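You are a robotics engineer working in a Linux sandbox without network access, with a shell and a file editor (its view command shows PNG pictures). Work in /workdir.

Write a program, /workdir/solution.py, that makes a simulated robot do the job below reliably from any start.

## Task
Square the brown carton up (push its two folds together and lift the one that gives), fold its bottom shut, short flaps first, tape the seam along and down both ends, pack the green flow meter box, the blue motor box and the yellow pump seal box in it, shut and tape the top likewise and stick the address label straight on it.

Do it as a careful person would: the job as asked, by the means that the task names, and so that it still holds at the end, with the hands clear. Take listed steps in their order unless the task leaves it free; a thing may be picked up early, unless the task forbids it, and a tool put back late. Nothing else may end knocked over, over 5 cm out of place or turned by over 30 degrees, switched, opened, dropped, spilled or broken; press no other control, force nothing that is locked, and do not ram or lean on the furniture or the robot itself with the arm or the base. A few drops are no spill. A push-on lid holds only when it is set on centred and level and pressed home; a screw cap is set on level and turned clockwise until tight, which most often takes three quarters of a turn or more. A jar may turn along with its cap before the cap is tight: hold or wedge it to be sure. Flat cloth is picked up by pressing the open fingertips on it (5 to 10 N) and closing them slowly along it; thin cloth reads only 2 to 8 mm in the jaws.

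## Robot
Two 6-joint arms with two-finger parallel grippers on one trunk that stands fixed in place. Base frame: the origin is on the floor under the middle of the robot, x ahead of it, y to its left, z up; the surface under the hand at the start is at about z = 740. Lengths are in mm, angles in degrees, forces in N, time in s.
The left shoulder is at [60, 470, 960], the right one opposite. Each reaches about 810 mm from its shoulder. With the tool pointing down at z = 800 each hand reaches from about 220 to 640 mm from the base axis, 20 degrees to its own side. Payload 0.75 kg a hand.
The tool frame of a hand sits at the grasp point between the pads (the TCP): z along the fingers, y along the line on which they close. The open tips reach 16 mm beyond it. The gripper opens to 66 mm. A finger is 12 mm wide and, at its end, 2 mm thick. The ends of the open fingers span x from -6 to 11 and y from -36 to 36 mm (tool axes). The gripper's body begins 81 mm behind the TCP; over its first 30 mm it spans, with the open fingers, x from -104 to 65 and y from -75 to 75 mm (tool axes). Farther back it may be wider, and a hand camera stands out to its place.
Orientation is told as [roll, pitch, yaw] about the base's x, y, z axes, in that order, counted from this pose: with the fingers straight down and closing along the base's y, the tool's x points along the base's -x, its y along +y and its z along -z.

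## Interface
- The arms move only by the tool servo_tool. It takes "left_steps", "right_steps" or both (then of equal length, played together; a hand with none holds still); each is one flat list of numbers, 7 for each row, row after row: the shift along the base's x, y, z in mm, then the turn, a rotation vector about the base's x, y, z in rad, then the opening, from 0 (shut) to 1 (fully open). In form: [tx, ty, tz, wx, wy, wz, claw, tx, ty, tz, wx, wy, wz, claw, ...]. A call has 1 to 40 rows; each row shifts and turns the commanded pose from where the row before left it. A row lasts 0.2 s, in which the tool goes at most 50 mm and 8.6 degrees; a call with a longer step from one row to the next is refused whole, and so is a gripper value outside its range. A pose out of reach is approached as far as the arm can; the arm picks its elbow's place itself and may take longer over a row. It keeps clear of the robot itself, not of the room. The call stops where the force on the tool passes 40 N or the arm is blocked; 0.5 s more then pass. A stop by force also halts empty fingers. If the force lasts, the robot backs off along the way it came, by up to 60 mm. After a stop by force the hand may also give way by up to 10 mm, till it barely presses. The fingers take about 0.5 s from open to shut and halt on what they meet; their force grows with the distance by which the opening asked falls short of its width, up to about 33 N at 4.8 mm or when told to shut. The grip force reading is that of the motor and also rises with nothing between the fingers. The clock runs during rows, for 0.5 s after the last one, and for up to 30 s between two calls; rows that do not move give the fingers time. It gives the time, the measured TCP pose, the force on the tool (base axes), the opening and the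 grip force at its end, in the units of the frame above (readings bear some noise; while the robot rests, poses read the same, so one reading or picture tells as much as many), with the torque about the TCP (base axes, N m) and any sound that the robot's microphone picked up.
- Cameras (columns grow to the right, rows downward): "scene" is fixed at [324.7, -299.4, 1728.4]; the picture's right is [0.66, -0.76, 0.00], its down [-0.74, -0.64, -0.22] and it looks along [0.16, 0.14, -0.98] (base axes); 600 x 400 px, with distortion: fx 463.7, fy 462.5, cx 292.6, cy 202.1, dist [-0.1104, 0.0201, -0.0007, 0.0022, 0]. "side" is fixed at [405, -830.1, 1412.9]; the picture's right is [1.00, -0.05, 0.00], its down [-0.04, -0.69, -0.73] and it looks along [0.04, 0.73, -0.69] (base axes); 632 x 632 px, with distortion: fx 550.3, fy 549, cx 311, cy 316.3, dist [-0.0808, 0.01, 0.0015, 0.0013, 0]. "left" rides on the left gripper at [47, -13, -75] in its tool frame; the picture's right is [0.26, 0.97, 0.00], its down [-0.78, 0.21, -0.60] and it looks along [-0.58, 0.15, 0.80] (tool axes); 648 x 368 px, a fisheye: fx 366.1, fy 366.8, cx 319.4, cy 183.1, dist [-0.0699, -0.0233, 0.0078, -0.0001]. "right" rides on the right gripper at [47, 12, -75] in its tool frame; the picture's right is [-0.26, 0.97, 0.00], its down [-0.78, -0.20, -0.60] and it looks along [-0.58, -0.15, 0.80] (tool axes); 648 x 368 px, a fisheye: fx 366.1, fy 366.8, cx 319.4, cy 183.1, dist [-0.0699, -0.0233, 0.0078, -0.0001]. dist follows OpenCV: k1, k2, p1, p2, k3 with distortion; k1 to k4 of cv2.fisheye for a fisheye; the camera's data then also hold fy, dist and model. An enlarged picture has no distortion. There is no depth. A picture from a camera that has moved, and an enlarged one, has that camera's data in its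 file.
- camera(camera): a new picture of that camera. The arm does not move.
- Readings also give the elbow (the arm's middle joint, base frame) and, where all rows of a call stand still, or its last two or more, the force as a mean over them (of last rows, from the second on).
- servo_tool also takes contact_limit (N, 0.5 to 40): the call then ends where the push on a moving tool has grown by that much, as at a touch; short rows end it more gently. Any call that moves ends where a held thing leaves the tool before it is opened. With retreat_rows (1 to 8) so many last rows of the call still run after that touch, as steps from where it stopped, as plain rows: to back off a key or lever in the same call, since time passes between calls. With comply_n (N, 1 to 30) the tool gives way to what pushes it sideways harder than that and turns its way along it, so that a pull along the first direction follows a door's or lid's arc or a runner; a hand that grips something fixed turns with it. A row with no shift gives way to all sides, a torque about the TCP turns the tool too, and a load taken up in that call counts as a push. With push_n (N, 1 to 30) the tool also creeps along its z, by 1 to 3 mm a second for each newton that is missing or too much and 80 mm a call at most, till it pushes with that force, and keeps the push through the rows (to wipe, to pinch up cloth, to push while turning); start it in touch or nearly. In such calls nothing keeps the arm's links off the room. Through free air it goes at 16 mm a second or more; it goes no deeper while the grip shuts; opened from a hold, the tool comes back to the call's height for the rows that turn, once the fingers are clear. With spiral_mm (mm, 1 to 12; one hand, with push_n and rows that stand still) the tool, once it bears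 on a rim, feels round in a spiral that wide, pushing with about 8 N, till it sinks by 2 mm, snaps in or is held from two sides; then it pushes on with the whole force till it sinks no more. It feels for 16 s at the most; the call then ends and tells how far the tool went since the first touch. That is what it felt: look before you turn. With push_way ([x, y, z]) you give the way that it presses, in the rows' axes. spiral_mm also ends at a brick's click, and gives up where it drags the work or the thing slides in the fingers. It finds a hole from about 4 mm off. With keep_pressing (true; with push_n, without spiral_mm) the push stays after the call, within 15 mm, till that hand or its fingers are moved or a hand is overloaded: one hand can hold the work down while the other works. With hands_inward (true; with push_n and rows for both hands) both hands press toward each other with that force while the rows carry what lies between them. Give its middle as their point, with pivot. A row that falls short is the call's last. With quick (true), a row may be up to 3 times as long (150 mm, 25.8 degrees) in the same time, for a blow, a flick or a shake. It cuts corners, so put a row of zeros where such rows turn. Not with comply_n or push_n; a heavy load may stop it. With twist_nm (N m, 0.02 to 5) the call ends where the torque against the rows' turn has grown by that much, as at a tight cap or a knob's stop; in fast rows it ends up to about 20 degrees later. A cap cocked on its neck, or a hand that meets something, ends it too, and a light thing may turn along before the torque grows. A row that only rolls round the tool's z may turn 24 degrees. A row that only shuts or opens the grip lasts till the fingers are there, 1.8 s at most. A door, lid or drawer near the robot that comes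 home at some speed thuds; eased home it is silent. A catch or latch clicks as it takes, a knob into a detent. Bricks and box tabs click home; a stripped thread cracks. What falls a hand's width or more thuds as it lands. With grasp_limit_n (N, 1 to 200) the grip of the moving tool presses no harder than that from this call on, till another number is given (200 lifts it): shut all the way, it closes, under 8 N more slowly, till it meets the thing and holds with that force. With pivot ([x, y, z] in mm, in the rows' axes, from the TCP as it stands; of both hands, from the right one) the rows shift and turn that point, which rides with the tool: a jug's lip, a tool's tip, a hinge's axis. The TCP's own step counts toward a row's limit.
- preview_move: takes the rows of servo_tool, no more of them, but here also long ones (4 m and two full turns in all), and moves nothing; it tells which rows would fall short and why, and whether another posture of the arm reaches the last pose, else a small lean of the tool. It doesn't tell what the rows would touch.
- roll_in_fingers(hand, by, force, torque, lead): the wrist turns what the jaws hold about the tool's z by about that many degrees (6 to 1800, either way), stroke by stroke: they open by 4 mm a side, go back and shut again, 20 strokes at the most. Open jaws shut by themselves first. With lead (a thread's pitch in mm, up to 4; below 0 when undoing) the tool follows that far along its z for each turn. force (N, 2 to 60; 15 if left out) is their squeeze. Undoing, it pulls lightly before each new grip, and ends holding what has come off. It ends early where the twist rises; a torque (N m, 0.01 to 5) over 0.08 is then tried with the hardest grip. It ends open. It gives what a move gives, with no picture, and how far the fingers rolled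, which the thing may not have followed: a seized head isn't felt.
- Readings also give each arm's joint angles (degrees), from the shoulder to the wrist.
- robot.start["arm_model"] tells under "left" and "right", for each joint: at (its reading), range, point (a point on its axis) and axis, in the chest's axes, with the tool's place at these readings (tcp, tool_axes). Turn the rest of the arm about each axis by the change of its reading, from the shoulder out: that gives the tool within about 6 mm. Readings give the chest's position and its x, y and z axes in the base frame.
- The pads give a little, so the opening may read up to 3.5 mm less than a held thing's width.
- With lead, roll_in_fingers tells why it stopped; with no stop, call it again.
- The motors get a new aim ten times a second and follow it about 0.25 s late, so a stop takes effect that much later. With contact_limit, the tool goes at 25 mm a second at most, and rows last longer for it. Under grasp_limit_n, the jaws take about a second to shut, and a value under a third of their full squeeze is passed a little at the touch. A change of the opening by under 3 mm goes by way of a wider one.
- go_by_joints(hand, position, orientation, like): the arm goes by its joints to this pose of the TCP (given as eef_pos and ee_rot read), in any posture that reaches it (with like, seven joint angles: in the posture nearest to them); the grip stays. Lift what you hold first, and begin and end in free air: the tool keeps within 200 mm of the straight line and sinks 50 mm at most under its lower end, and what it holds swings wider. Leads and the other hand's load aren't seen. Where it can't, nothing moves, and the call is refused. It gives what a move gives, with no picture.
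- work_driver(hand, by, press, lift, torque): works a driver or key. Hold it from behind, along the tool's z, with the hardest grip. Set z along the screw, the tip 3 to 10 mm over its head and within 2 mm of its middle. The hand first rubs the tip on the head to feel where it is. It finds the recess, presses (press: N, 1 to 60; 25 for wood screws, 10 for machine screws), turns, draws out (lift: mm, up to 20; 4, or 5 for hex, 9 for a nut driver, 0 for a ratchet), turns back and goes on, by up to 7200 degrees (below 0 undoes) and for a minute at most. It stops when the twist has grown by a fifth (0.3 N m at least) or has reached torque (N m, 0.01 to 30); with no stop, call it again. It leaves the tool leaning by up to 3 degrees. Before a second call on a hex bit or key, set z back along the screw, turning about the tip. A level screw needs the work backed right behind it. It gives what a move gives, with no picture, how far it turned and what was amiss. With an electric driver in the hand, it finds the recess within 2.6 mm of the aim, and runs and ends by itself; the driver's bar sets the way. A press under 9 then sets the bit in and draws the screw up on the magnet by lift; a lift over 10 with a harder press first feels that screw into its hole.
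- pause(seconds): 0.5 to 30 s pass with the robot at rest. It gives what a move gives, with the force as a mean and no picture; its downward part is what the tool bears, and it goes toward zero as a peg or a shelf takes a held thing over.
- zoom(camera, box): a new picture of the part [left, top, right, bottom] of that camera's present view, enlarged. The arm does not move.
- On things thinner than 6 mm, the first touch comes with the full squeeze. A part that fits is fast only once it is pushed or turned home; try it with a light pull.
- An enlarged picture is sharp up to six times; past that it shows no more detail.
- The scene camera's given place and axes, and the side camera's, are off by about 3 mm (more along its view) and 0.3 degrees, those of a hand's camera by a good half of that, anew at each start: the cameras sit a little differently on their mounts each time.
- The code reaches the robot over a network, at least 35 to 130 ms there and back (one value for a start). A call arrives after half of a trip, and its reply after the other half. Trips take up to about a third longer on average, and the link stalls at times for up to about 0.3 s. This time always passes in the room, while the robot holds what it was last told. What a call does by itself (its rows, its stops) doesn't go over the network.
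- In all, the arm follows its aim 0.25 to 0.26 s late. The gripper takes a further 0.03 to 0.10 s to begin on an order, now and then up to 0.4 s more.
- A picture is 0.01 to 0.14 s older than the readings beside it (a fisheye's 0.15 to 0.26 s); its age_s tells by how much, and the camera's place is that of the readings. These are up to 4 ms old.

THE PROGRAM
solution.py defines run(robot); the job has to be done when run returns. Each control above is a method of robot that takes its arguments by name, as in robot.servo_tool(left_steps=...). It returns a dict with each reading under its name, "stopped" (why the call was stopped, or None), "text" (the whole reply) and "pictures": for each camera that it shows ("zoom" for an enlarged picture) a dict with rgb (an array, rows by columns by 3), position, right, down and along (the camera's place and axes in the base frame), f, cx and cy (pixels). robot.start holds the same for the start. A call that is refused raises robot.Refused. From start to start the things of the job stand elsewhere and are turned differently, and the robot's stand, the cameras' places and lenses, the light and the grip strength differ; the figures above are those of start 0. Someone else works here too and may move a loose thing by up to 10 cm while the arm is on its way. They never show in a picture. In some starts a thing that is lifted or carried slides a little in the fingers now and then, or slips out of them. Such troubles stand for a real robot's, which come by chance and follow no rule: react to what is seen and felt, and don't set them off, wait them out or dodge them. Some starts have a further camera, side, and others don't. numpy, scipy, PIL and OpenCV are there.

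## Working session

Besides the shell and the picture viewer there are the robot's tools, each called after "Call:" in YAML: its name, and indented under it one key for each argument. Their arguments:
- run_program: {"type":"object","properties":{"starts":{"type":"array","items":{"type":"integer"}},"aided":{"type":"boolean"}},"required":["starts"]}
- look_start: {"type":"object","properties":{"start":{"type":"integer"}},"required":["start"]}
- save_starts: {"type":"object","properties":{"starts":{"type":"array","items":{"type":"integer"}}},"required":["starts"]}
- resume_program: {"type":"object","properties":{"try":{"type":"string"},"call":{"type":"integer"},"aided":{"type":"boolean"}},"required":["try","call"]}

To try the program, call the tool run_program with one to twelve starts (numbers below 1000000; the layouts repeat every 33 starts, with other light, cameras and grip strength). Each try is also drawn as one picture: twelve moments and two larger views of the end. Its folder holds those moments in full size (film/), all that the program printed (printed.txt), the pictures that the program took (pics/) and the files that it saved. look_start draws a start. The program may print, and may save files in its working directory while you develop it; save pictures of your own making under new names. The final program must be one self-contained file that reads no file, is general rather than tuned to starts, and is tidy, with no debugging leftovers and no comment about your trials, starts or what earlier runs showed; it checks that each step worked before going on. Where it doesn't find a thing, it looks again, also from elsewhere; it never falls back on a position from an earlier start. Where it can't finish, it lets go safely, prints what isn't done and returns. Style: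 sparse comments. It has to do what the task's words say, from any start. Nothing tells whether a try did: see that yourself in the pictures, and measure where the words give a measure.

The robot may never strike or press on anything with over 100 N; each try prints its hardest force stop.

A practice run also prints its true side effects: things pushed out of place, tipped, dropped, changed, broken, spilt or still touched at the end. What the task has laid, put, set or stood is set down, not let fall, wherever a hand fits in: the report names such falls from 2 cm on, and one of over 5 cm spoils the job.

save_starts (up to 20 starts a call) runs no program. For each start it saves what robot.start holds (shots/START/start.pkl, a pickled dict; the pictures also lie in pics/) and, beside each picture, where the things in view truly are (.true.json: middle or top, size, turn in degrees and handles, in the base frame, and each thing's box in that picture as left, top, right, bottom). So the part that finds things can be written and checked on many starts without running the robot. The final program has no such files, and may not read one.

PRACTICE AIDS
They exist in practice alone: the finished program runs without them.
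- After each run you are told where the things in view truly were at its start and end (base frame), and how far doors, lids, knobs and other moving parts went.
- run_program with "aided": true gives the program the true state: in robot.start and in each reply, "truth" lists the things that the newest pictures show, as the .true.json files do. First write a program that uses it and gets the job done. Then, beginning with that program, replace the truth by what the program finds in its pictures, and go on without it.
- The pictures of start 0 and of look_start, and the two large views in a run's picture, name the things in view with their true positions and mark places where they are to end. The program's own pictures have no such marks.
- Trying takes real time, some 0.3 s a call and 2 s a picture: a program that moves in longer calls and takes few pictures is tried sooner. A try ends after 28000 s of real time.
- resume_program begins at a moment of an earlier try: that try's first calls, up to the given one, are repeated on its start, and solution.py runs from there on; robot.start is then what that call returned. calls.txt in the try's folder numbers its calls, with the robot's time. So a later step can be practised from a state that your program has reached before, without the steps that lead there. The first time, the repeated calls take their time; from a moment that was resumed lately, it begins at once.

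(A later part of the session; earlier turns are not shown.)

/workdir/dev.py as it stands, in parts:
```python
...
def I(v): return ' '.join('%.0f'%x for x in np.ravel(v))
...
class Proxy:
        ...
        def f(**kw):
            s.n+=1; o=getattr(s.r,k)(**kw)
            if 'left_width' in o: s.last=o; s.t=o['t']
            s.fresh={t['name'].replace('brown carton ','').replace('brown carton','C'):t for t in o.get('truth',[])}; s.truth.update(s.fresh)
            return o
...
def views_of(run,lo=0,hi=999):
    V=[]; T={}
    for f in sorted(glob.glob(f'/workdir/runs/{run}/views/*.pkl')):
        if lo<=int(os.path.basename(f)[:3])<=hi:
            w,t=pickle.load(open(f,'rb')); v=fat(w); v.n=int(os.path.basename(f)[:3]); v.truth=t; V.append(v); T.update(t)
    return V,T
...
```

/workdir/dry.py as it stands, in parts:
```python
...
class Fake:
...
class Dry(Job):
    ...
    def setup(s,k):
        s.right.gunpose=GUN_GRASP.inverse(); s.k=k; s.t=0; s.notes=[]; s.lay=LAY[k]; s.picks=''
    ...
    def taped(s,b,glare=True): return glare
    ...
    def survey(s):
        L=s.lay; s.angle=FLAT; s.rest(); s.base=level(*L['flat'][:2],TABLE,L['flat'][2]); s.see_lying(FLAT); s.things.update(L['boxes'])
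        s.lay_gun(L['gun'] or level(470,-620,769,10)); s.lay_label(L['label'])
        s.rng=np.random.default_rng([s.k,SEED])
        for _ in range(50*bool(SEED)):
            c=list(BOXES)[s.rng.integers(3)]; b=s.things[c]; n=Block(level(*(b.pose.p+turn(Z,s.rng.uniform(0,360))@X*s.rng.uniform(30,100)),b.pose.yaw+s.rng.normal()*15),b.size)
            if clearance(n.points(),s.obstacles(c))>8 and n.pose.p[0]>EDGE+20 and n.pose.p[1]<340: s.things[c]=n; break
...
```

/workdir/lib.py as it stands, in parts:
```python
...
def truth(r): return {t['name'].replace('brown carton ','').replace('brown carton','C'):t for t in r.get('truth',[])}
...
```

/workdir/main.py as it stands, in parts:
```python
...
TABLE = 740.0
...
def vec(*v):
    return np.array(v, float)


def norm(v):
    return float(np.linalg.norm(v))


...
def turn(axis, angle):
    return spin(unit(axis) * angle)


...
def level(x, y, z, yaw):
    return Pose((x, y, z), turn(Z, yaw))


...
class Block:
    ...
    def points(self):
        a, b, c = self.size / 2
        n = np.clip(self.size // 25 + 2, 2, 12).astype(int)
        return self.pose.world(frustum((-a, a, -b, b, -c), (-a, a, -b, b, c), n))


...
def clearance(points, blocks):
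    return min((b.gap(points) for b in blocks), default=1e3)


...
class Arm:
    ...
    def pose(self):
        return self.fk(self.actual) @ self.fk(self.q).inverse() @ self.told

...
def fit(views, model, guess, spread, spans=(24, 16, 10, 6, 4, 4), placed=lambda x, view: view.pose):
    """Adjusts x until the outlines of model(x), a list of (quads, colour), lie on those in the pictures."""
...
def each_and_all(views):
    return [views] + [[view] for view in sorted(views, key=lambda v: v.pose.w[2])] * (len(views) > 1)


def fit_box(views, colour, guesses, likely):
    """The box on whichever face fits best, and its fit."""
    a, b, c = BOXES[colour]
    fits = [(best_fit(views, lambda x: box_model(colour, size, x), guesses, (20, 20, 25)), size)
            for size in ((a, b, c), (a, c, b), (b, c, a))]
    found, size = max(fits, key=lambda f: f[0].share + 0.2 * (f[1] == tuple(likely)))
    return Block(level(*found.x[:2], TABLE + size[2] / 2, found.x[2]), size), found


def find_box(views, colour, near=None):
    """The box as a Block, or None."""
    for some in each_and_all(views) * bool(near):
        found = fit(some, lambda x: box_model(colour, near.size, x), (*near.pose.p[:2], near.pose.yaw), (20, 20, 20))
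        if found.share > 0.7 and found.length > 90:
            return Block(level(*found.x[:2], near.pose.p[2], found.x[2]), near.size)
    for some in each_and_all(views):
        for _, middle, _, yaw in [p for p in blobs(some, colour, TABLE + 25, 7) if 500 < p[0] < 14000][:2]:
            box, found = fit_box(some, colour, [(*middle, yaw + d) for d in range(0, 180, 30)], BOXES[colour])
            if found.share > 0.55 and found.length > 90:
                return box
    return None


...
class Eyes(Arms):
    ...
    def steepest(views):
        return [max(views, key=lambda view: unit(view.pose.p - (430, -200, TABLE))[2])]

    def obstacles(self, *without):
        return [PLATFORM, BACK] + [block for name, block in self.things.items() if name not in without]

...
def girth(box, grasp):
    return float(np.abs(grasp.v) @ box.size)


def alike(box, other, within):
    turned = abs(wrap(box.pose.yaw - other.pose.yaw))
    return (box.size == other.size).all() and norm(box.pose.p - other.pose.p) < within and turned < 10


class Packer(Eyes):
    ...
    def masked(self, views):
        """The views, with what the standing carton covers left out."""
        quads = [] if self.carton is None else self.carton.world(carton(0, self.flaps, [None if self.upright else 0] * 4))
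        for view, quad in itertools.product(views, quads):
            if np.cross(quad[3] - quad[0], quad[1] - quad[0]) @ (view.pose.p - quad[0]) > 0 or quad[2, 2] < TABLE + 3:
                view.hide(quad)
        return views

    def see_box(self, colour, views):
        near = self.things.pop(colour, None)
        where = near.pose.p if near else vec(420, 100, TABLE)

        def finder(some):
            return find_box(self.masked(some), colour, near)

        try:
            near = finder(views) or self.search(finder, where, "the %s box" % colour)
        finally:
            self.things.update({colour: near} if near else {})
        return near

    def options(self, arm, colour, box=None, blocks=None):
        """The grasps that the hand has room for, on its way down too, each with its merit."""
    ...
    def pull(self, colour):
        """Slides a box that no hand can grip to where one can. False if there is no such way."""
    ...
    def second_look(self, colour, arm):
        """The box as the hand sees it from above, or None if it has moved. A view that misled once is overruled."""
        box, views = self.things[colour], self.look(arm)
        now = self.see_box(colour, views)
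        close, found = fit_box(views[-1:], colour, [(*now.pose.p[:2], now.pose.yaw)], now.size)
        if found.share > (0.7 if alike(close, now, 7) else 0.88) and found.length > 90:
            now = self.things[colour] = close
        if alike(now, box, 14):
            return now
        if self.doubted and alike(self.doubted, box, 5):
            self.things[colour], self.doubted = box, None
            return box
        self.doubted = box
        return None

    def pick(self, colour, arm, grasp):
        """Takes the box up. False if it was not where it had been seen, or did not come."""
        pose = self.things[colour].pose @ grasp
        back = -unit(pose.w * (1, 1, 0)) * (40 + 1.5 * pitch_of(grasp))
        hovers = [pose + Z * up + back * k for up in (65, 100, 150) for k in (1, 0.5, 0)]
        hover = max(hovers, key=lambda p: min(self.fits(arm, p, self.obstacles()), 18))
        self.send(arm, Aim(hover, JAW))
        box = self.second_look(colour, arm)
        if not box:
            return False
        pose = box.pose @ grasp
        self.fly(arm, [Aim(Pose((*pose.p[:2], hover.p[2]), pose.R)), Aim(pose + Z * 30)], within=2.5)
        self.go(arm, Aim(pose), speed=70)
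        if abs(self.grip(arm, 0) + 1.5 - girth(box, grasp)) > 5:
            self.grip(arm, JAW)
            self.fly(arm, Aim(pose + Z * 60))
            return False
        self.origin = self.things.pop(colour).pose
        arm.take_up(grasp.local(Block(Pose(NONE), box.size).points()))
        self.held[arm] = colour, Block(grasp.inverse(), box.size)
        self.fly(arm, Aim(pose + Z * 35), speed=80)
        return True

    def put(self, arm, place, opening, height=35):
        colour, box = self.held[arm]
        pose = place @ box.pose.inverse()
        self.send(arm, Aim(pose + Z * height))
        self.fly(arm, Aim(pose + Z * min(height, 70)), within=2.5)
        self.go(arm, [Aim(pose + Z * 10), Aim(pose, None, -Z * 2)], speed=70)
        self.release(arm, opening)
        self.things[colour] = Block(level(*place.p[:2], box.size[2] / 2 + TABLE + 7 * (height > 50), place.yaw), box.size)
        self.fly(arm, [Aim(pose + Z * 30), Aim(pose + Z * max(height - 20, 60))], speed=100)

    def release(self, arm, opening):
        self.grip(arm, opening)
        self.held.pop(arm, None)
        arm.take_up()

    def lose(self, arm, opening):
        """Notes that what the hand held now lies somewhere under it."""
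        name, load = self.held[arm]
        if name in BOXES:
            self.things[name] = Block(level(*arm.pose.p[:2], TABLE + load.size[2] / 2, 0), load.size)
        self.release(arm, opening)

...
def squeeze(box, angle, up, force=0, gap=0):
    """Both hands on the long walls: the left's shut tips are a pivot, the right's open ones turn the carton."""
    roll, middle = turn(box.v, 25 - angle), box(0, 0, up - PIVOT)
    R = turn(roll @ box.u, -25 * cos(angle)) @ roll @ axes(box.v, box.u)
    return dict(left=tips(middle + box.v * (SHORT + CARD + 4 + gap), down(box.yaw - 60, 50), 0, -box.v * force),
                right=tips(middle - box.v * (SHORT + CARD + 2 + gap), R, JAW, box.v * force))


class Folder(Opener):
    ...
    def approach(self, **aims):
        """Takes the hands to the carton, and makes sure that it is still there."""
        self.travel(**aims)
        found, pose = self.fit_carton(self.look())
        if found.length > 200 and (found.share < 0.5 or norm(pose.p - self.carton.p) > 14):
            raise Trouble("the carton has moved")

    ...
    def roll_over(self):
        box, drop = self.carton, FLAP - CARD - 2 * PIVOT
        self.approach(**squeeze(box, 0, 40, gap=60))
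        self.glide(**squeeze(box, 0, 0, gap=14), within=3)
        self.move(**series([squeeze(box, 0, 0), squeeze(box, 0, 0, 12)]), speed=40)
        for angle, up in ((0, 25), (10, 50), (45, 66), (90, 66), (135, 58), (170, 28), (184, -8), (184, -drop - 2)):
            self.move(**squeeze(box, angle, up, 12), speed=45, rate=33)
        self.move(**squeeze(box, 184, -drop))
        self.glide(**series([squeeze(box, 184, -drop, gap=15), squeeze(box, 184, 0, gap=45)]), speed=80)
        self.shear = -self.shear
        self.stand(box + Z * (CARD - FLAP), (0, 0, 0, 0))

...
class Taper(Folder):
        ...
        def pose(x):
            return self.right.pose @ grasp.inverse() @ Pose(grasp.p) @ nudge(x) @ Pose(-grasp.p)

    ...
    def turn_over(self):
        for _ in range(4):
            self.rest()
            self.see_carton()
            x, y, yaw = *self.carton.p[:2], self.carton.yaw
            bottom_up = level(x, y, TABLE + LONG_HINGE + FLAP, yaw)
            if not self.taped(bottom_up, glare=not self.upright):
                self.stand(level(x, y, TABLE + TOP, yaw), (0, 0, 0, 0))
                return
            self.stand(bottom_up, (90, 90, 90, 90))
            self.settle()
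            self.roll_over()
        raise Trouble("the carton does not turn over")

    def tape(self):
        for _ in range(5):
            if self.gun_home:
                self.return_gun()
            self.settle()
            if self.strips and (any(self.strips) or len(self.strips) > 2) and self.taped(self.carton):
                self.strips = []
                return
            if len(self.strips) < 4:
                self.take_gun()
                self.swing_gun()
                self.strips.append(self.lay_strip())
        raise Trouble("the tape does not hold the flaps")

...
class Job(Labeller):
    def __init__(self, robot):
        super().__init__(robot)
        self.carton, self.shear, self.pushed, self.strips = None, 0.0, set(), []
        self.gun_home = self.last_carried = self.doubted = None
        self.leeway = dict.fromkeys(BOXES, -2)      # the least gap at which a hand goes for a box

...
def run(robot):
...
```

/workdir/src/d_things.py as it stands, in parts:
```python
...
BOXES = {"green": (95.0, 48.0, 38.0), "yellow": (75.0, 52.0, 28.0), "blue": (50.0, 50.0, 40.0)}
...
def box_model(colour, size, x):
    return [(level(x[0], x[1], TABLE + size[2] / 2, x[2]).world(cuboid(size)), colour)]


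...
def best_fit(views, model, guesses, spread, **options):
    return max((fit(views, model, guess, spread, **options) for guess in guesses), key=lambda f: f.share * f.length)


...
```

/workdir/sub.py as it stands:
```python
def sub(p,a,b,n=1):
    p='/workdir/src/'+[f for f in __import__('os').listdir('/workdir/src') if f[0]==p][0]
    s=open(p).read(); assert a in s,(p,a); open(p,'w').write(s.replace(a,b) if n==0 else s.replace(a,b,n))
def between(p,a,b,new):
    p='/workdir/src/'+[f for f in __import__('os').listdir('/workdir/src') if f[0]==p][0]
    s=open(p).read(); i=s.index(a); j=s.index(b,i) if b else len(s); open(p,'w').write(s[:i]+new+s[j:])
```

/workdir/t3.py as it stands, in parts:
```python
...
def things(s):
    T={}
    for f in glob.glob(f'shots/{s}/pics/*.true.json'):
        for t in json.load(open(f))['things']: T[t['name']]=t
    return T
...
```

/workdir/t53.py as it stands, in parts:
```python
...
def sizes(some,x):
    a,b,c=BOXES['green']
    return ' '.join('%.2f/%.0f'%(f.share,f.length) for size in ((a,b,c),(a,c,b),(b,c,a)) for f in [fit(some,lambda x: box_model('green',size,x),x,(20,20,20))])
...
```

```bash
cd /workdir && cat > t78.py <<'EOF'
from dev import *
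import sys
V,T=views_of(sys.argv[1]); last={}
for v in V:
    for n in ('green flow meter box','blue motor box','yellow pump seal box'):
        g=v.truth.get(n)
        if g and (n not in last or norm(np.array(g['centre'])-last[n])>4): last[n]=np.array(g['centre']); print(v.n,v.name,n[:5],I(g['centre']),g['yaw'])
EOF
./py t78.py 095_start270; echo; ./py t78.py 095_start269; grep -E "pick|pull|slide|put:|MARK|lying|TROUBLE|STOP" runs/095_start270/log.txt | cut -c1-120 | head -60
```

```text
2 scene green 340 173 759 74.0
2 scene blue  580 19 760 104.0
2 scene yello 415 55 754 104.0
57 scene yello 439 177 754 -120.0
68 scene blue  669 62 760 104.0
82 scene green 399 284 759 -114.0
369 scene green 330 157 759 -133.0
384 scene green 456 -116 766 154.0
400 scene yello 328 153 754 47.0
416 scene yello 411 -188 761 -33.0

2 side green 337 102 759 -162.0
2 side blue  365 189 760 -115.0
2 side yello 535 -29 754 -147.0
59 side yello 365 6 754 -123.0
75 side yello 438 260 754 -118.0
395 side green 338 106 759 -163.0
  lying 480 -133 -91 2 | c 480 -210 746 y-90 t0
MARK survey 40 t 56
  lying 480 -133 -91 2 | c 480 -210 746 y-90 t0
  lying 480 -133 -91 2 | c 480 -210 746 y-90 t0
#44 62s pick:1145 L 399 130 831 e -3 -0 5 r1 w66 f9 | c 480 -210 746 y-90 t0 lw=2 
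#47 64s pick:1150 L 417 61 796 e 0 1 1 r0 w66 f4 | c 480 -210 746 y-90 t0 lw=2 
#48 66s pick:1151 L 417 61 766 e 1 0 2 r0 w66 f4 | c 480 -210 746 y-90 t0 lw=2 
#49 67s pick:1152 L 417 61 766 e 0 -0 1 r0 w50 f4 | c 480 -210 746 y-90 t0 lw=2 
#50 69s pick:1159 L 417 61 801 e -0 2 -2 r0 w50 f7 | c 480 -210 746 y-90 t0 lw=2 
#51 74s put:1165 L 438 165 801 e 1 -2 4 r0 w50 f11 | c 480 -210 746 y-90 t0 lw=2 
#52 75s put:1166 L 438 165 801 e -2 0 -1 r0 w50 f14 | c 480 -210 746 y-90 t0 lw=2 
#53 76s put:1167 L 438 165 766 e 0 2 2 r0 w50 f4 F 0 0 -2 | c 480 -210 746 y-90 t0 lw=2 
#55 78s put:1170 L 438 165 826 e 3 0 2 r0 w66 f5 | c 480 -210 746 y-90 t0 lw=2 
#58 88s pull:1051 L 577 21 847 e -3 -3 2 r0 w0 f20 | c 480 -210 746 y-90 t0 lw=2 
#60 89s slide:1031 L 577 21 822 e 4 4 1 r0 w0 f4 | c 480 -210 746 y-90 t0 lw=2 
#61 90s slide:1031 L 577 21 822 e 3 2 -0 r0 w0 f18 | c 480 -210 746 y-90 t0 lw=2 
#62 91s slide:1031 L 577 21 822 e -0 -0 -1 r0 w0 f21 | c 480 -210 746 y-90 t0 lw=2 
#63 92s slide:1032 L 577 21 807 e -7 5 -14 r2 w0 f6 F 0 0 -5 | c 480 -210 746 y-90 t0 lw=2 
#64 94s slide:1035 L 517 21 807 e -15 1 -17 r3 w0 f17 F -2 0 -5 | c 480 -210 746 y-90 t0 lw=2 
#65 96s slide:1036 L 517 21 807 e -4 5 -11 r2 w0 f8 F 0 0 -4 | c 480 -210 746 y-90 t0 lw=2 
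#66 97s slide:1037 L 517 21 857 e -1 3 -2 r0 w0 f5 | c 480 -210 746 y-90 t0 lw=2 
#67 102s pull:1055 L 318 590 1044 e -2 -4 3 r0 w0 f7 | c 480 -210 746 y-90 t0 
#69 108s pick:1145 L 365 247 841 e -1 2 -2 r0 w66 f4 | c 480 -210 746 y-90 t0 lw=2 
#72 110s pick:1150 L 347 180 806 e 1 -0 1 r0 w66 f5 | c 480 -210 746 y-90 t0 lw=2 
#73 112s pick:1151 L 347 180 776 e 0 -1 -0 r0 w66 f4 | c 480 -210 746 y-90 t0 lw=2 
#74 113s pick:1152 L 347 180 776 e 0 -1 -1 r1 w47 f4 | c 480 -210 746 y-90 t0 lw=2 
#75 114s pick:1159 L 347 180 811 e 0 -1 0 r0 w47 f7 | c 480 -210 746 y-90 t0 lw=2 
#76 120s put:1165 L 402 273 811 e 1 0 -0 r0 w47 f9 | c 480 -210 746 y-90 t0 lw=2 
#77 121s put:1166 L 402 273 811 e -0 0 0 r0 w47 f11 | c 480 -210 746 y-90 t0 lw=2 
#78 122s put:1167 L 402 273 776 e -2 1 -0 r0 w47 f4 F 0 0 -2 | c 480 -210 746 y-90 t0 lw=2 
#80 125s put:1170 L 402 273 836 e 1 -1 2 r0 w66 f5 | c 480 -210 746 y-90 t0 lw=2 
#83 136s approach_lying:1318 L 475 -52 804 e -1 -3 5 r0 w0 f17 | R 475 -339 806 e -1 -0 3 r1 w0 f8 | c 480 -210 746 y-90
#85 137s slide:1031 L 475 -52 779 e 2 5 -3 r1 w0 f4 | R 475 -339 781 e 0 1 1 r0 w0 f10 | c 480 -210 746 y-90 t0 lw=2 
#86 138s slide:1031 L 475 -52 779 e 2 -1 2 r0 w0 f4 | c 480 -210 746 y-90 t0 lw=2 
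#87 138s slide:1031 L 475 -52 779 e -2 2 -5 r0 w0 f19 | c 480 -210 746 y-90 t0 lw=2 
#88 140s slide:1032 L 475 -52 764 e -1 -2 6 r0 w0 f10 F 0 0 -7 | R 475 -339 766 e 1 -1 2 r0 w0 f13 F 0 0 -7 | c 480 -210
#89 142s slide:1035 L 415 -68 764 e 1 2 4 r0 w0 f13 F -3 -1 -7 | R 418 -356 766 e -0 -2 4 r1 w0 f10 F -3 -1 -7 | c 427 -
#90 142s slide:1036 L 415 -68 764 e 1 2 4 r1 w0 f7 F 0 0 -6 | R 418 -356 766 e 2 -2 4 r1 w0 f3 F 0 0 -6 | c 428 -224 746
#91 144s slide:1037 L 415 -68 814 e 4 -0 4 r1 w0 f9 | R 418 -356 816 e 0 -1 0 r0 w0 f7 | c 428 -224 746 y-89 t0 lw=2 
  lying 428 -148 -90 2 | c 428 -224 746 y-89 t0
#95 157s approach_lying:1318 L 403 -19 789 e -1 3 -1 r0 w0 f11 | R 403 -435 792 e -1 0 -2 r1 w0 f5 | c 428 -224 746 y-89
  lying 429 -140 -89 16 | c 430 -215 766 y-89 t0 lw=16
#109 177s approach_lying:1318 R 406 -382 847 e -1 0 -1 r0 w66 f4 | c 430 -215 766 y-89 t0 lw=16 
  lying 426 -120 -88 82 | C 429 -146 742 y-87
#128 218s approach_lying:1318 R 406 -237 962 e -2 -0 0 r0 w66 f11 | c 428 -142 824 y-87 t0 lw=93 
  lying 431 -117 -88 87 | C 430 -132 742 y-87
MARK square 141 t 247
  lying 428 -102 -88 81 | C 430 -132 742 y-87
#143 250s approach_lying:1318 R 408 -222 961 e 0 0 -1 r0 w66 f11 | c 430 -128 824 y-87 t0 lw=93 
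  lying 432 -77 -88 79 | C 433 -112 742 y-88
#156 281s approach_lying:1318 R 411 -200 961 e -0 1 -0 r0 w66 f12 | c 432 -108 824 y-88 t0 lw=93 
  lying 439 -53 -88 78 | C 439 -91 742 y-88
#170 314s approach_lying:1318 R 418 -180 960 e 1 3 1 r0 w66 f11 | c 439 -87 824 y-88 t0 lw=93 
  lying 444 -34 -94 75 | C 439 -75 742 y-94
TROUBLE Trouble('the carton does not open and stay square') stand_up:1647 square_up:1494
  lying 444 -34 -94 75 | C 439 -75 742 y-94
#186 347s approach_lying:1318 R 409 -163 958 e -1 5 -1 r0 w66 f13 | c 439 -71 824 y-94 t0 lw=93 
#195 356s overbend:1472 R 420 -14 865 e -7 -10 5 r2 w66 f9 F 0 4 -12 | c 452 6 802 y-101 t2 bt=-8 lt=13 lw=135 STOP stop
TROUBLE Trouble('the arm stopped in row 2 (right hand): the force on the tool passed its limit at 40 N (the readings are
  lying 446 -28 -108 93 | C 444 -26 742 y-107
```

```bash
cd /workdir && cat > t79.py <<'EOF'
from dev import *
for run,c,n,lo,hi in(('095_start269','green','green flow meter box',266,287),('095_start270','blue','blue motor box',2,59)):
  V,T=views_of(run,lo,hi); g=T[n]; a,b,cc=BOXES[c]
  for v in V:
    if run.endswith('270') and v.n not in(2,38,43,57,59): continue
    F=[best_fit([v],lambda x:box_model(c,s,x),[(*g['centre'][:2],g['yaw'])],(20,20,25)) for s in((a,b,cc),(a,cc,b),(b,cc,a))]
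    print(run,v.n,v.name,I(g['centre']),*['| %s %.2f %.0f'%(I(f.x),f.share,f.length) for f in F])
EOF
./py t79.py; grep -n "def box_model" -A22 src/d_things.py; grep -n "pushed" src/*.py | cut -c1-150; grep -n "find_box\|fit_box" src/*.py | cut -c1-170; grep -n "def work_block" -A6 src/*.py
```

```text
095_start269 268 side 337 102 759 | 338 101 -162 0.70 388 | 339 103 -162 0.91 495 | 330 101 -163 0.30 129
095_start269 269 side 337 102 759 | 338 101 -163 0.70 388 | 339 103 -162 0.91 497 | 329 100 -163 0.32 137
095_start269 271 side 337 102 759 | 338 101 -163 0.70 388 | 339 104 -163 0.91 495 | 329 100 -163 0.32 137
095_start269 272 right 337 102 759 | 340 103 -162 1.00 481 | 339 107 -163 0.48 224 | 316 100 -163 0.49 232
095_start269 274 side 337 102 759 | 338 101 -162 0.70 388 | 339 103 -162 0.91 492 | 329 100 -163 0.31 137
095_start269 276 side 337 102 759 | 338 101 -163 0.70 388 | 339 104 -163 0.91 495 | 329 100 -163 0.32 137
095_start269 277 right 337 102 759 | 340 103 -162 1.00 490 | 339 107 -163 0.47 214 | 316 102 -160 0.56 377
095_start269 279 side 337 102 759 | 338 101 -162 0.70 388 | 339 104 -162 0.91 495 | 329 100 -163 0.32 137
095_start269 281 side 337 102 759 | 338 101 -163 0.70 388 | 339 104 -163 0.91 495 | 329 100 -163 0.32 137
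095_start269 282 right 337 102 759 | 340 104 -162 1.00 496 | 339 108 -163 0.48 221 | 316 101 -162 0.49 249
095_start269 284 side 337 102 759 | 338 101 -162 0.70 388 | 339 103 -162 0.91 495 | 329 100 -163 0.32 137
095_start269 286 side 337 102 759 | 338 101 -163 0.70 388 | 339 104 -163 0.91 492 | 329 100 -163 0.32 137
095_start269 287 right 337 102 759 | 341 104 -162 1.00 496 | 339 108 -163 0.48 225 | 316 102 -160 0.54 321
095_start270 2 scene 580 19 760 | 585 14 104 0.66 303 | 583 16 104 0.96 388 | 583 16 104 0.96 388
095_start270 38 scene 580 19 760 | 585 13 103 0.64 301 | 583 16 103 0.96 388 | 583 16 103 0.96 388
095_start270 43 scene 580 19 760 | 585 13 103 0.63 296 | 583 16 103 0.96 388 | 583 16 103 0.96 388
095_start270 57 scene 580 19 760 | 585 13 103 0.64 301 | 583 15 103 0.96 388 | 583 15 103 0.96 388
095_start270 59 scene 580 19 760 | 587 14 104 0.76 168 | 583 15 103 0.91 175 | 583 15 103 0.91 175
73:def box_model(colour, size, x):
74-    return [(level(x[0], x[1], TABLE + size[2] / 2, x[2]).world(cuboid(size)), colour)]
75-
76-
77-def lying_model(x):
78-    return [(lying(level(x[0], x[1], TABLE, x[2]), x[3]).world(carton(90 - x[3])), "brown")]
79-
80-
81-def label_model(x):
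82-    return [(level(*x).world(cuboid((*LABEL, 0))[:1]), "white")]
83-
84-
85-def best_fit(views, model, guesses, spread, **options):
86-    return max((fit(views, model, guess, spread, **options) for guess in guesses), key=lambda f: f.share * f.length)
87-
88-
89-def each_and_all(views):
90-    return [views] + [[view] for view in sorted(views, key=lambda v: v.pose.w[2])] * (len(views) > 1)
91-
92-
93-def fit_box(views, colour, guesses, likely):
94-    """The box on whichever face fits best, and its fit."""
95-    a, b, c = BOXES[colour]
src/h_flaps.py:92:            pushed = ("short" if flaps[0] % 2 else "long") in self.pushed
src/h_flaps.py:93:            if found.share < 0.82 and (pushed or self.upright) and all(self.outlined(i - 4) for i in flaps):
src/h_flaps.py:167:        self.pushed.add("short")
src/h_flaps.py:186:        self.pushed.add("long")
src/k_job.py:7:        self.carton, self.shear, self.pushed, self.strips = None, 0.0, set(), []
src/d_things.py:93:def fit_box(views, colour, guesses, likely):
src/d_things.py:102:def find_box(views, colour, near=None):
src/d_things.py:110:            box, found = fit_box(some, colour, [(*middle, yaw + d) for d in range(0, 180, 30)], BOXES[colour])
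src/f_boxes.py:49:            return find_box(self.masked(some), colour, near)
src/f_boxes.py:191:        close, found = fit_box(views[-1:], colour, [(*now.pose.p[:2], now.pose.yaw)], now.size)
src/k_job.py:16:        boxes = {colour: box for colour in BOXES for box in [find_box(self.steepest(views), colour)] if box}
src/k_job.py:26:        shifts = [norm(box.pose.p - (find_box(again, c, box) or box).pose.p) for c, box in boxes.items()]
src/g_flat.py:86:    def work_block(self, work=None):
src/g_flat.py-87-        return Block((work or self.work) @ Pose((0, 0, 92)), (2 * LONG + 15, 2 * SHORT + 90, 184))
src/g_flat.py-88-
src/g_flat.py-89-    def work_zone(self, work):
src/g_flat.py-90-        return Block(work @ Pose((15, 5, 0)), (330, 260, 300))
src/g_flat.py-91-
src/g_flat.py-92-    def crowding(self, work):
```

```bash
cd /workdir && cat > e6.py <<'EOF'
from sub import *
between('d','def fit_box(views, colour, guesses, likely):','    return Block(level(*found.x[:2], TABLE + size[2] / 2','''def stances(colour):
    """A box's length, width and height on each of its faces, the largest face first."""
    a, b, c = BOXES[colour]
    return [(a, b, c), (a, c, b), (b, c, a)]


def fit_box(views, colour, guesses, sizes):
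    """The box in whichever of these stances fits best, the first being the likeliest, and its fit."""
    fits = [(best_fit(views, lambda x: box_model(colour, size, x), guesses, (20, 20, 25)), size) for size in sizes]
    found, size = max(fits, key=lambda f: f[0].share + 0.2 * (f[1] == sizes[0]))
''')
sub('d','def find_box(views, colour, near=None):','def find_box(views, colour, sizes, near=None):')
sub('d','each_and_all(views) * bool(near):','each_and_all(views) * bool(near and tuple(near.size) in sizes):')
sub('d','for d in range(0, 180, 30)], BOXES[colour])','for d in range(0, 180, 30)], sizes)')
sub('f','find_box(self.masked(some), colour, near)','find_box(self.masked(some), colour, self.stances[colour], near)')
sub('f','''"the %s box" % colour)
        finally:''','''"the %s box" % colour)
        except Trouble:
            self.stances[colour] = stances(colour)
            raise
        finally:''')
sub('f','''        close, found = fit_box(views[-1:], colour, [(*now.pose.p[:2], now.pose.yaw)], now.size)
''','''        sizes = sorted(self.stances[colour], key=lambda size: size != tuple(now.size))
        close, found = fit_box(views[-1:], colour, [(*now.pose.p[:2], now.pose.yaw)], sizes)
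''')
sub('f','''            now = self.things[colour] = close
''','''            now = self.things[colour] = close
            self.stances[colour] = [tuple(close.size)]
''')
sub('f','''        if self.doubted and alike(self.doubted, box, 5):''','''        if self.doubted and alike(self.doubted, box, 5) and tuple(box.size) in self.stances[colour]:''')
sub('f','''        if abs(self.grip(arm, 0) + 1.5 - girth(box, grasp)) > 5:
''','''        width = self.grip(arm, 0) + 1.5
        if abs(width - girth(box, grasp)) > 5:
            self.stances[colour] = [size for size in stances(colour) if size != tuple(box.size)
                                    and np.abs(vec(*size[:2]) - width).min() < 4] or stances(colour)
''')
sub('f','''        self.release(arm, opening)
        self.things[colour] = Block(level(*place.p[:2]''','''        self.release(arm, opening)
        if height > 50:
            self.stances[colour] = stances(colour)
        self.things[colour] = Block(level(*place.p[:2]''')
sub('f','''        if name in BOXES:
            self.things[name]''','''        if name in BOXES:
            self.stances[name] = stances(name)
            self.things[name]''')
sub('k','''        self.leeway =''','''        self.stances = {colour: stances(colour)[:1] for colour in BOXES}     # how each box may be lying
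        self.leeway =''')
sub('k','''        boxes = {colour: box for colour in BOXES for box in [find_box(self.steepest(views), colour)] if box}''','''        boxes = {c: box for c in BOXES for box in [find_box(self.steepest(views), c, self.stances[c])] if box}''')
sub('k','(find_box(again, c, box) or box)','(find_box(again, c, self.stances[c], box) or box)')
# tape checks
sub('i','''            if not self.taped(bottom_up, glare=not self.upright):''','''            if self.rolled and not self.taped(bottom_up, glare=not self.upright):''')
sub('h','''        self.approach(**squeeze(box, 0, 40, gap=60))
''','''        self.approach(**squeeze(box, 0, 40, gap=60))
        self.rolled = True
''')
sub('i','''            if self.strips and (any(self.strips) or len(self.strips) > 2) and self.taped(self.carton):''','''            if sum(self.strips) > 1 or (any(self.strips) or len(self.strips) > 2) and self.taped(self.carton):''')
sub('k','self.carton, self.shear, self.pushed, self.strips = None, 0.0, set(), []','self.carton, self.shear, self.pushed, self.strips, self.rolled = None, 0.0, set(), [], False')
EOF
./py e6.py && ./mk && grep -n "^BOXES" src/*.py && cat > t80.py <<'EOF'
from dry import *
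rng=np.random.default_rng(int(sys.argv[1])); out=[]
for k in rng.permutation(33)[:int(sys.argv[2])]:
    s=Dry(Fake(k)); s.setup(k); s.survey()
    c=max(BOXES,key=lambda c:s.things[c].pose.p[0]); b=s.things[c]
    for _ in range(200):
        n=Block(level(*(b.pose.p+turn(Z,rng.uniform(-100,100))@X*rng.uniform(70,100)),b.pose.yaw),b.size)
        if clearance(n.points(),s.obstacles(c)[2:])>8 and n.pose.p[0]>565: break
    else: continue
    s.things[c]=n; t=time.time(); steps=0
    def grip(): return any(s.options(a,c) for a in s.both)
    while not grip() and steps<3 and s.pull(c): steps+=1
    print(k,c,I(n.pose.p[:2]),'feeder',I(s.label.p[:2]),'ok' if grip() else 'STUCK',steps,I(s.things[c].pose.p[:2]),'%.0fs'%(time.time()-t),s.notes[:2],flush=True)
EOF
(timeout 280 ./py t80.py 1 33 > /tmp/a.txt 2>&1 & timeout 280 ./py t80.py 2 33 > /tmp/b.txt 2>&1; wait); cat /tmp/a.txt /tmp/b.txt | cut -c1-130
```

```text
src/d_things.py:8:BOXES = {"green": (95.0, 48.0, 38.0), "yellow": (75.0, 52.0, 28.0), "blue": (50.0, 50.0, 40.0)}
3 yellow 638 13 feeder 518 160 STUCK 0 638 13 0s []
30 blue 590 -68 feeder 582 107 ok 0 590 -68 0s []
27 blue 640 98 feeder 568 210 ok 1 555 67 0s []
28 blue 578 236 feeder 590 71 ok 0 578 236 0s []
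6 blue 655 -3 feeder 568 160 STUCK 0 655 -3 0s []
1 blue 611 -72 feeder 553 104 ok 0 611 -72 0s []
16 yellow 646 69 feeder 596 201 STUCK 0 646 69 1s []
25 blue 634 86 feeder 533 171 STUCK 0 634 86 0s []
17 green 618 5 feeder 493 206 ok 0 618 5 0s []
15 yellow 567 31 feeder 615 117 ok 1 507 31 0s []
26 yellow 650 -70 feeder 518 60 STUCK 0 650 -70 0s []
20 yellow 582 257 feeder 666 225 ok 1 522 257 0s []
31 yellow 567 43 feeder 572 167 ok 1 507 43 0s []
12 yellow 685 114 feeder 594 225 STUCK 0 685 114 1s []
10 yellow 580 -1 feeder 544 183 ok 0 580 -1 0s []
19 yellow 613 -121 feeder 538 47 ok 0 613 -121 0s []
4 green 585 82 feeder 617 -58 ok 1 525 82 0s []
5 yellow 589 -93 feeder 468 110 ok 0 589 -93 0s []
8 yellow 566 44 feeder 498 168 ok 1 529 30 1s []
0 blue 662 -35 feeder 533 118 STUCK 0 662 -35 1s []
18 yellow 617 28 feeder 475 156 STUCK 0 617 28 1s []
22 yellow 607 -81 feeder 543 89 ok 0 607 -81 0s []
13 green 566 314 feeder 599 174 ok 0 566 314 0s []
26 yellow 630 -124 feeder 518 60 ok 1 630 -244 1s []
27 blue 646 104 feeder 568 210 ok 1 562 73 0s []
6 blue 651 12 feeder 568 160 STUCK 0 651 12 0s []
25 blue 635 17 feeder 533 171 STUCK 0 635 17 1s []
20 yellow 576 82 feeder 666 225 ok 0 576 82 0s []
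10 yellow 585 25 feeder 544 183 ok 1 525 25 0s []
12 yellow 611 3 feeder 594 225 STUCK 0 611 3 0s []
22 yellow 634 -82 feeder 543 89 ok 1 574 -82 0s []
15 yellow 575 22 feeder 615 117 ok 1 515 22 0s []
16 yellow 635 -76 feeder 596 201 ok 1 575 -76 0s []
31 yellow 566 46 feeder 572 167 ok 1 506 46 0s []
28 blue 570 283 feeder 590 71 ok 0 570 283 0s []
32 yellow 568 60 feeder 568 160 ok 1 508 60 0s []
18 yellow 652 -32 feeder 475 156 STUCK 0 652 -32 1s []
13 green 574 281 feeder 599 174 ok 0 574 281 0s []
0 blue 649 -29 feeder 533 118 STUCK 0 649 -29 1s []
30 blue 603 -95 feeder 582 107 ok 0 603 -95 0s []
17 green 611 -15 feeder 493 206 ok 0 611 -15 0s []
19 yellow 581 -143 feeder 538 47 ok 0 581 -143 0s []
5 yellow 594 10 feeder 468 110 ok 0 594 10 0s []
3 yellow 645 11 feeder 518 160 STUCK 0 645 11 0s []
4 green 579 61 feeder 617 -58 ok 1 519 61 0s []
8 yellow 568 34 feeder 498 168 ok 1 508 34 0s []
1 blue 604 -47 feeder 553 104 ok 0 604 -47 0s []
```

```bash
cd /workdir; ls; cat cams.txt; wc -l src/*.py main.py; cat t80.py
```

```text
__pycache__
cams.txt
chk.py
d1.txt
d2.txt
dev.py
devsol.py
drop.py
dry.py
e1.py
e2.py
e3.py
e4.py
e5.py
e6.py
e7.py
e8.py
eng.py
ex.py
exp_grip.py
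exp_gun.py
exp_long.py
exp_overbend.py
exp_pop.py
exp_pop2.py
fitk.py
inject.txt
lay.pkl
lib.py
log.pkl
main.py
main_088.py
main_094b.py
main_old.py
mk
mklay.py
pics
py
rl
runs
seed.txt
sh.py
shots
solution.py
src
st
start0
stats.py
stop.txt
sub.py
t1.py
t10.py
t11.py
t12.py
t13.py
t14.py
t15.py
t16.py
t17.py
t18.py
t19.py
t2.py
t20.py
t21.py
t22.py
t23.py
t24.py
t25.py
t26.py
t27.py
t28.py
t29.py
t3.py
t4.py
t41.py
t5.py
t6.py
t7.py
t70.py
t71.py
t72.py
t73.py
t74.py
t75.py
t76.py
t77.py
t78.py
t79.py
t8.py
t80.py
t9.py
tab.py
v
256 steep
259 steep
261 steep
264 steep
269 steep
272 steep
257 flat
260 flat
267 flat
270 flat
277 flat
   159 src/a_geometry.py
   259 src/b_arms.py
   179 src/c_sight.py
   178 src/d_things.py
   166 src/e_eyes.py
   331 src/f_boxes.py
   262 src/g_flat.py
   274 src/h_flaps.py
   298 src/i_tape.py
   126 src/j_label.py
   110 src/k_job.py
  2342 main.py
  4684 total
from dry import *
rng=np.random.default_rng(int(sys.argv[1])); out=[]
for k in rng.permutation(33)[:int(sys.argv[2])]:
    s=Dry(Fake(k)); s.setup(k); s.survey()
    c=max(BOXES,key=lambda c:s.things[c].pose.p[0]); b=s.things[c]
    for _ in range(200):
        n=Block(level(*(b.pose.p+turn(Z,rng.uniform(-100,100))@X*rng.uniform(70,100)),b.pose.yaw),b.size)
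        if clearance(n.points(),s.obstacles(c)[2:])>8 and n.pose.p[0]>565: break
    else: continue
    s.things[c]=n; t=time.time(); steps=0
    def grip(): return any(s.options(a,c) for a in s.both)
    while not grip() and steps<3 and s.pull(c): steps+=1
    print(k,c,I(n.pose.p[:2]),'feeder',I(s.label.p[:2]),'ok' if grip() else 'STUCK',steps,I(s.things[c].pose.p[:2]),'%.0fs'%(time.time()-t),s.notes[:2],flush=True)
```

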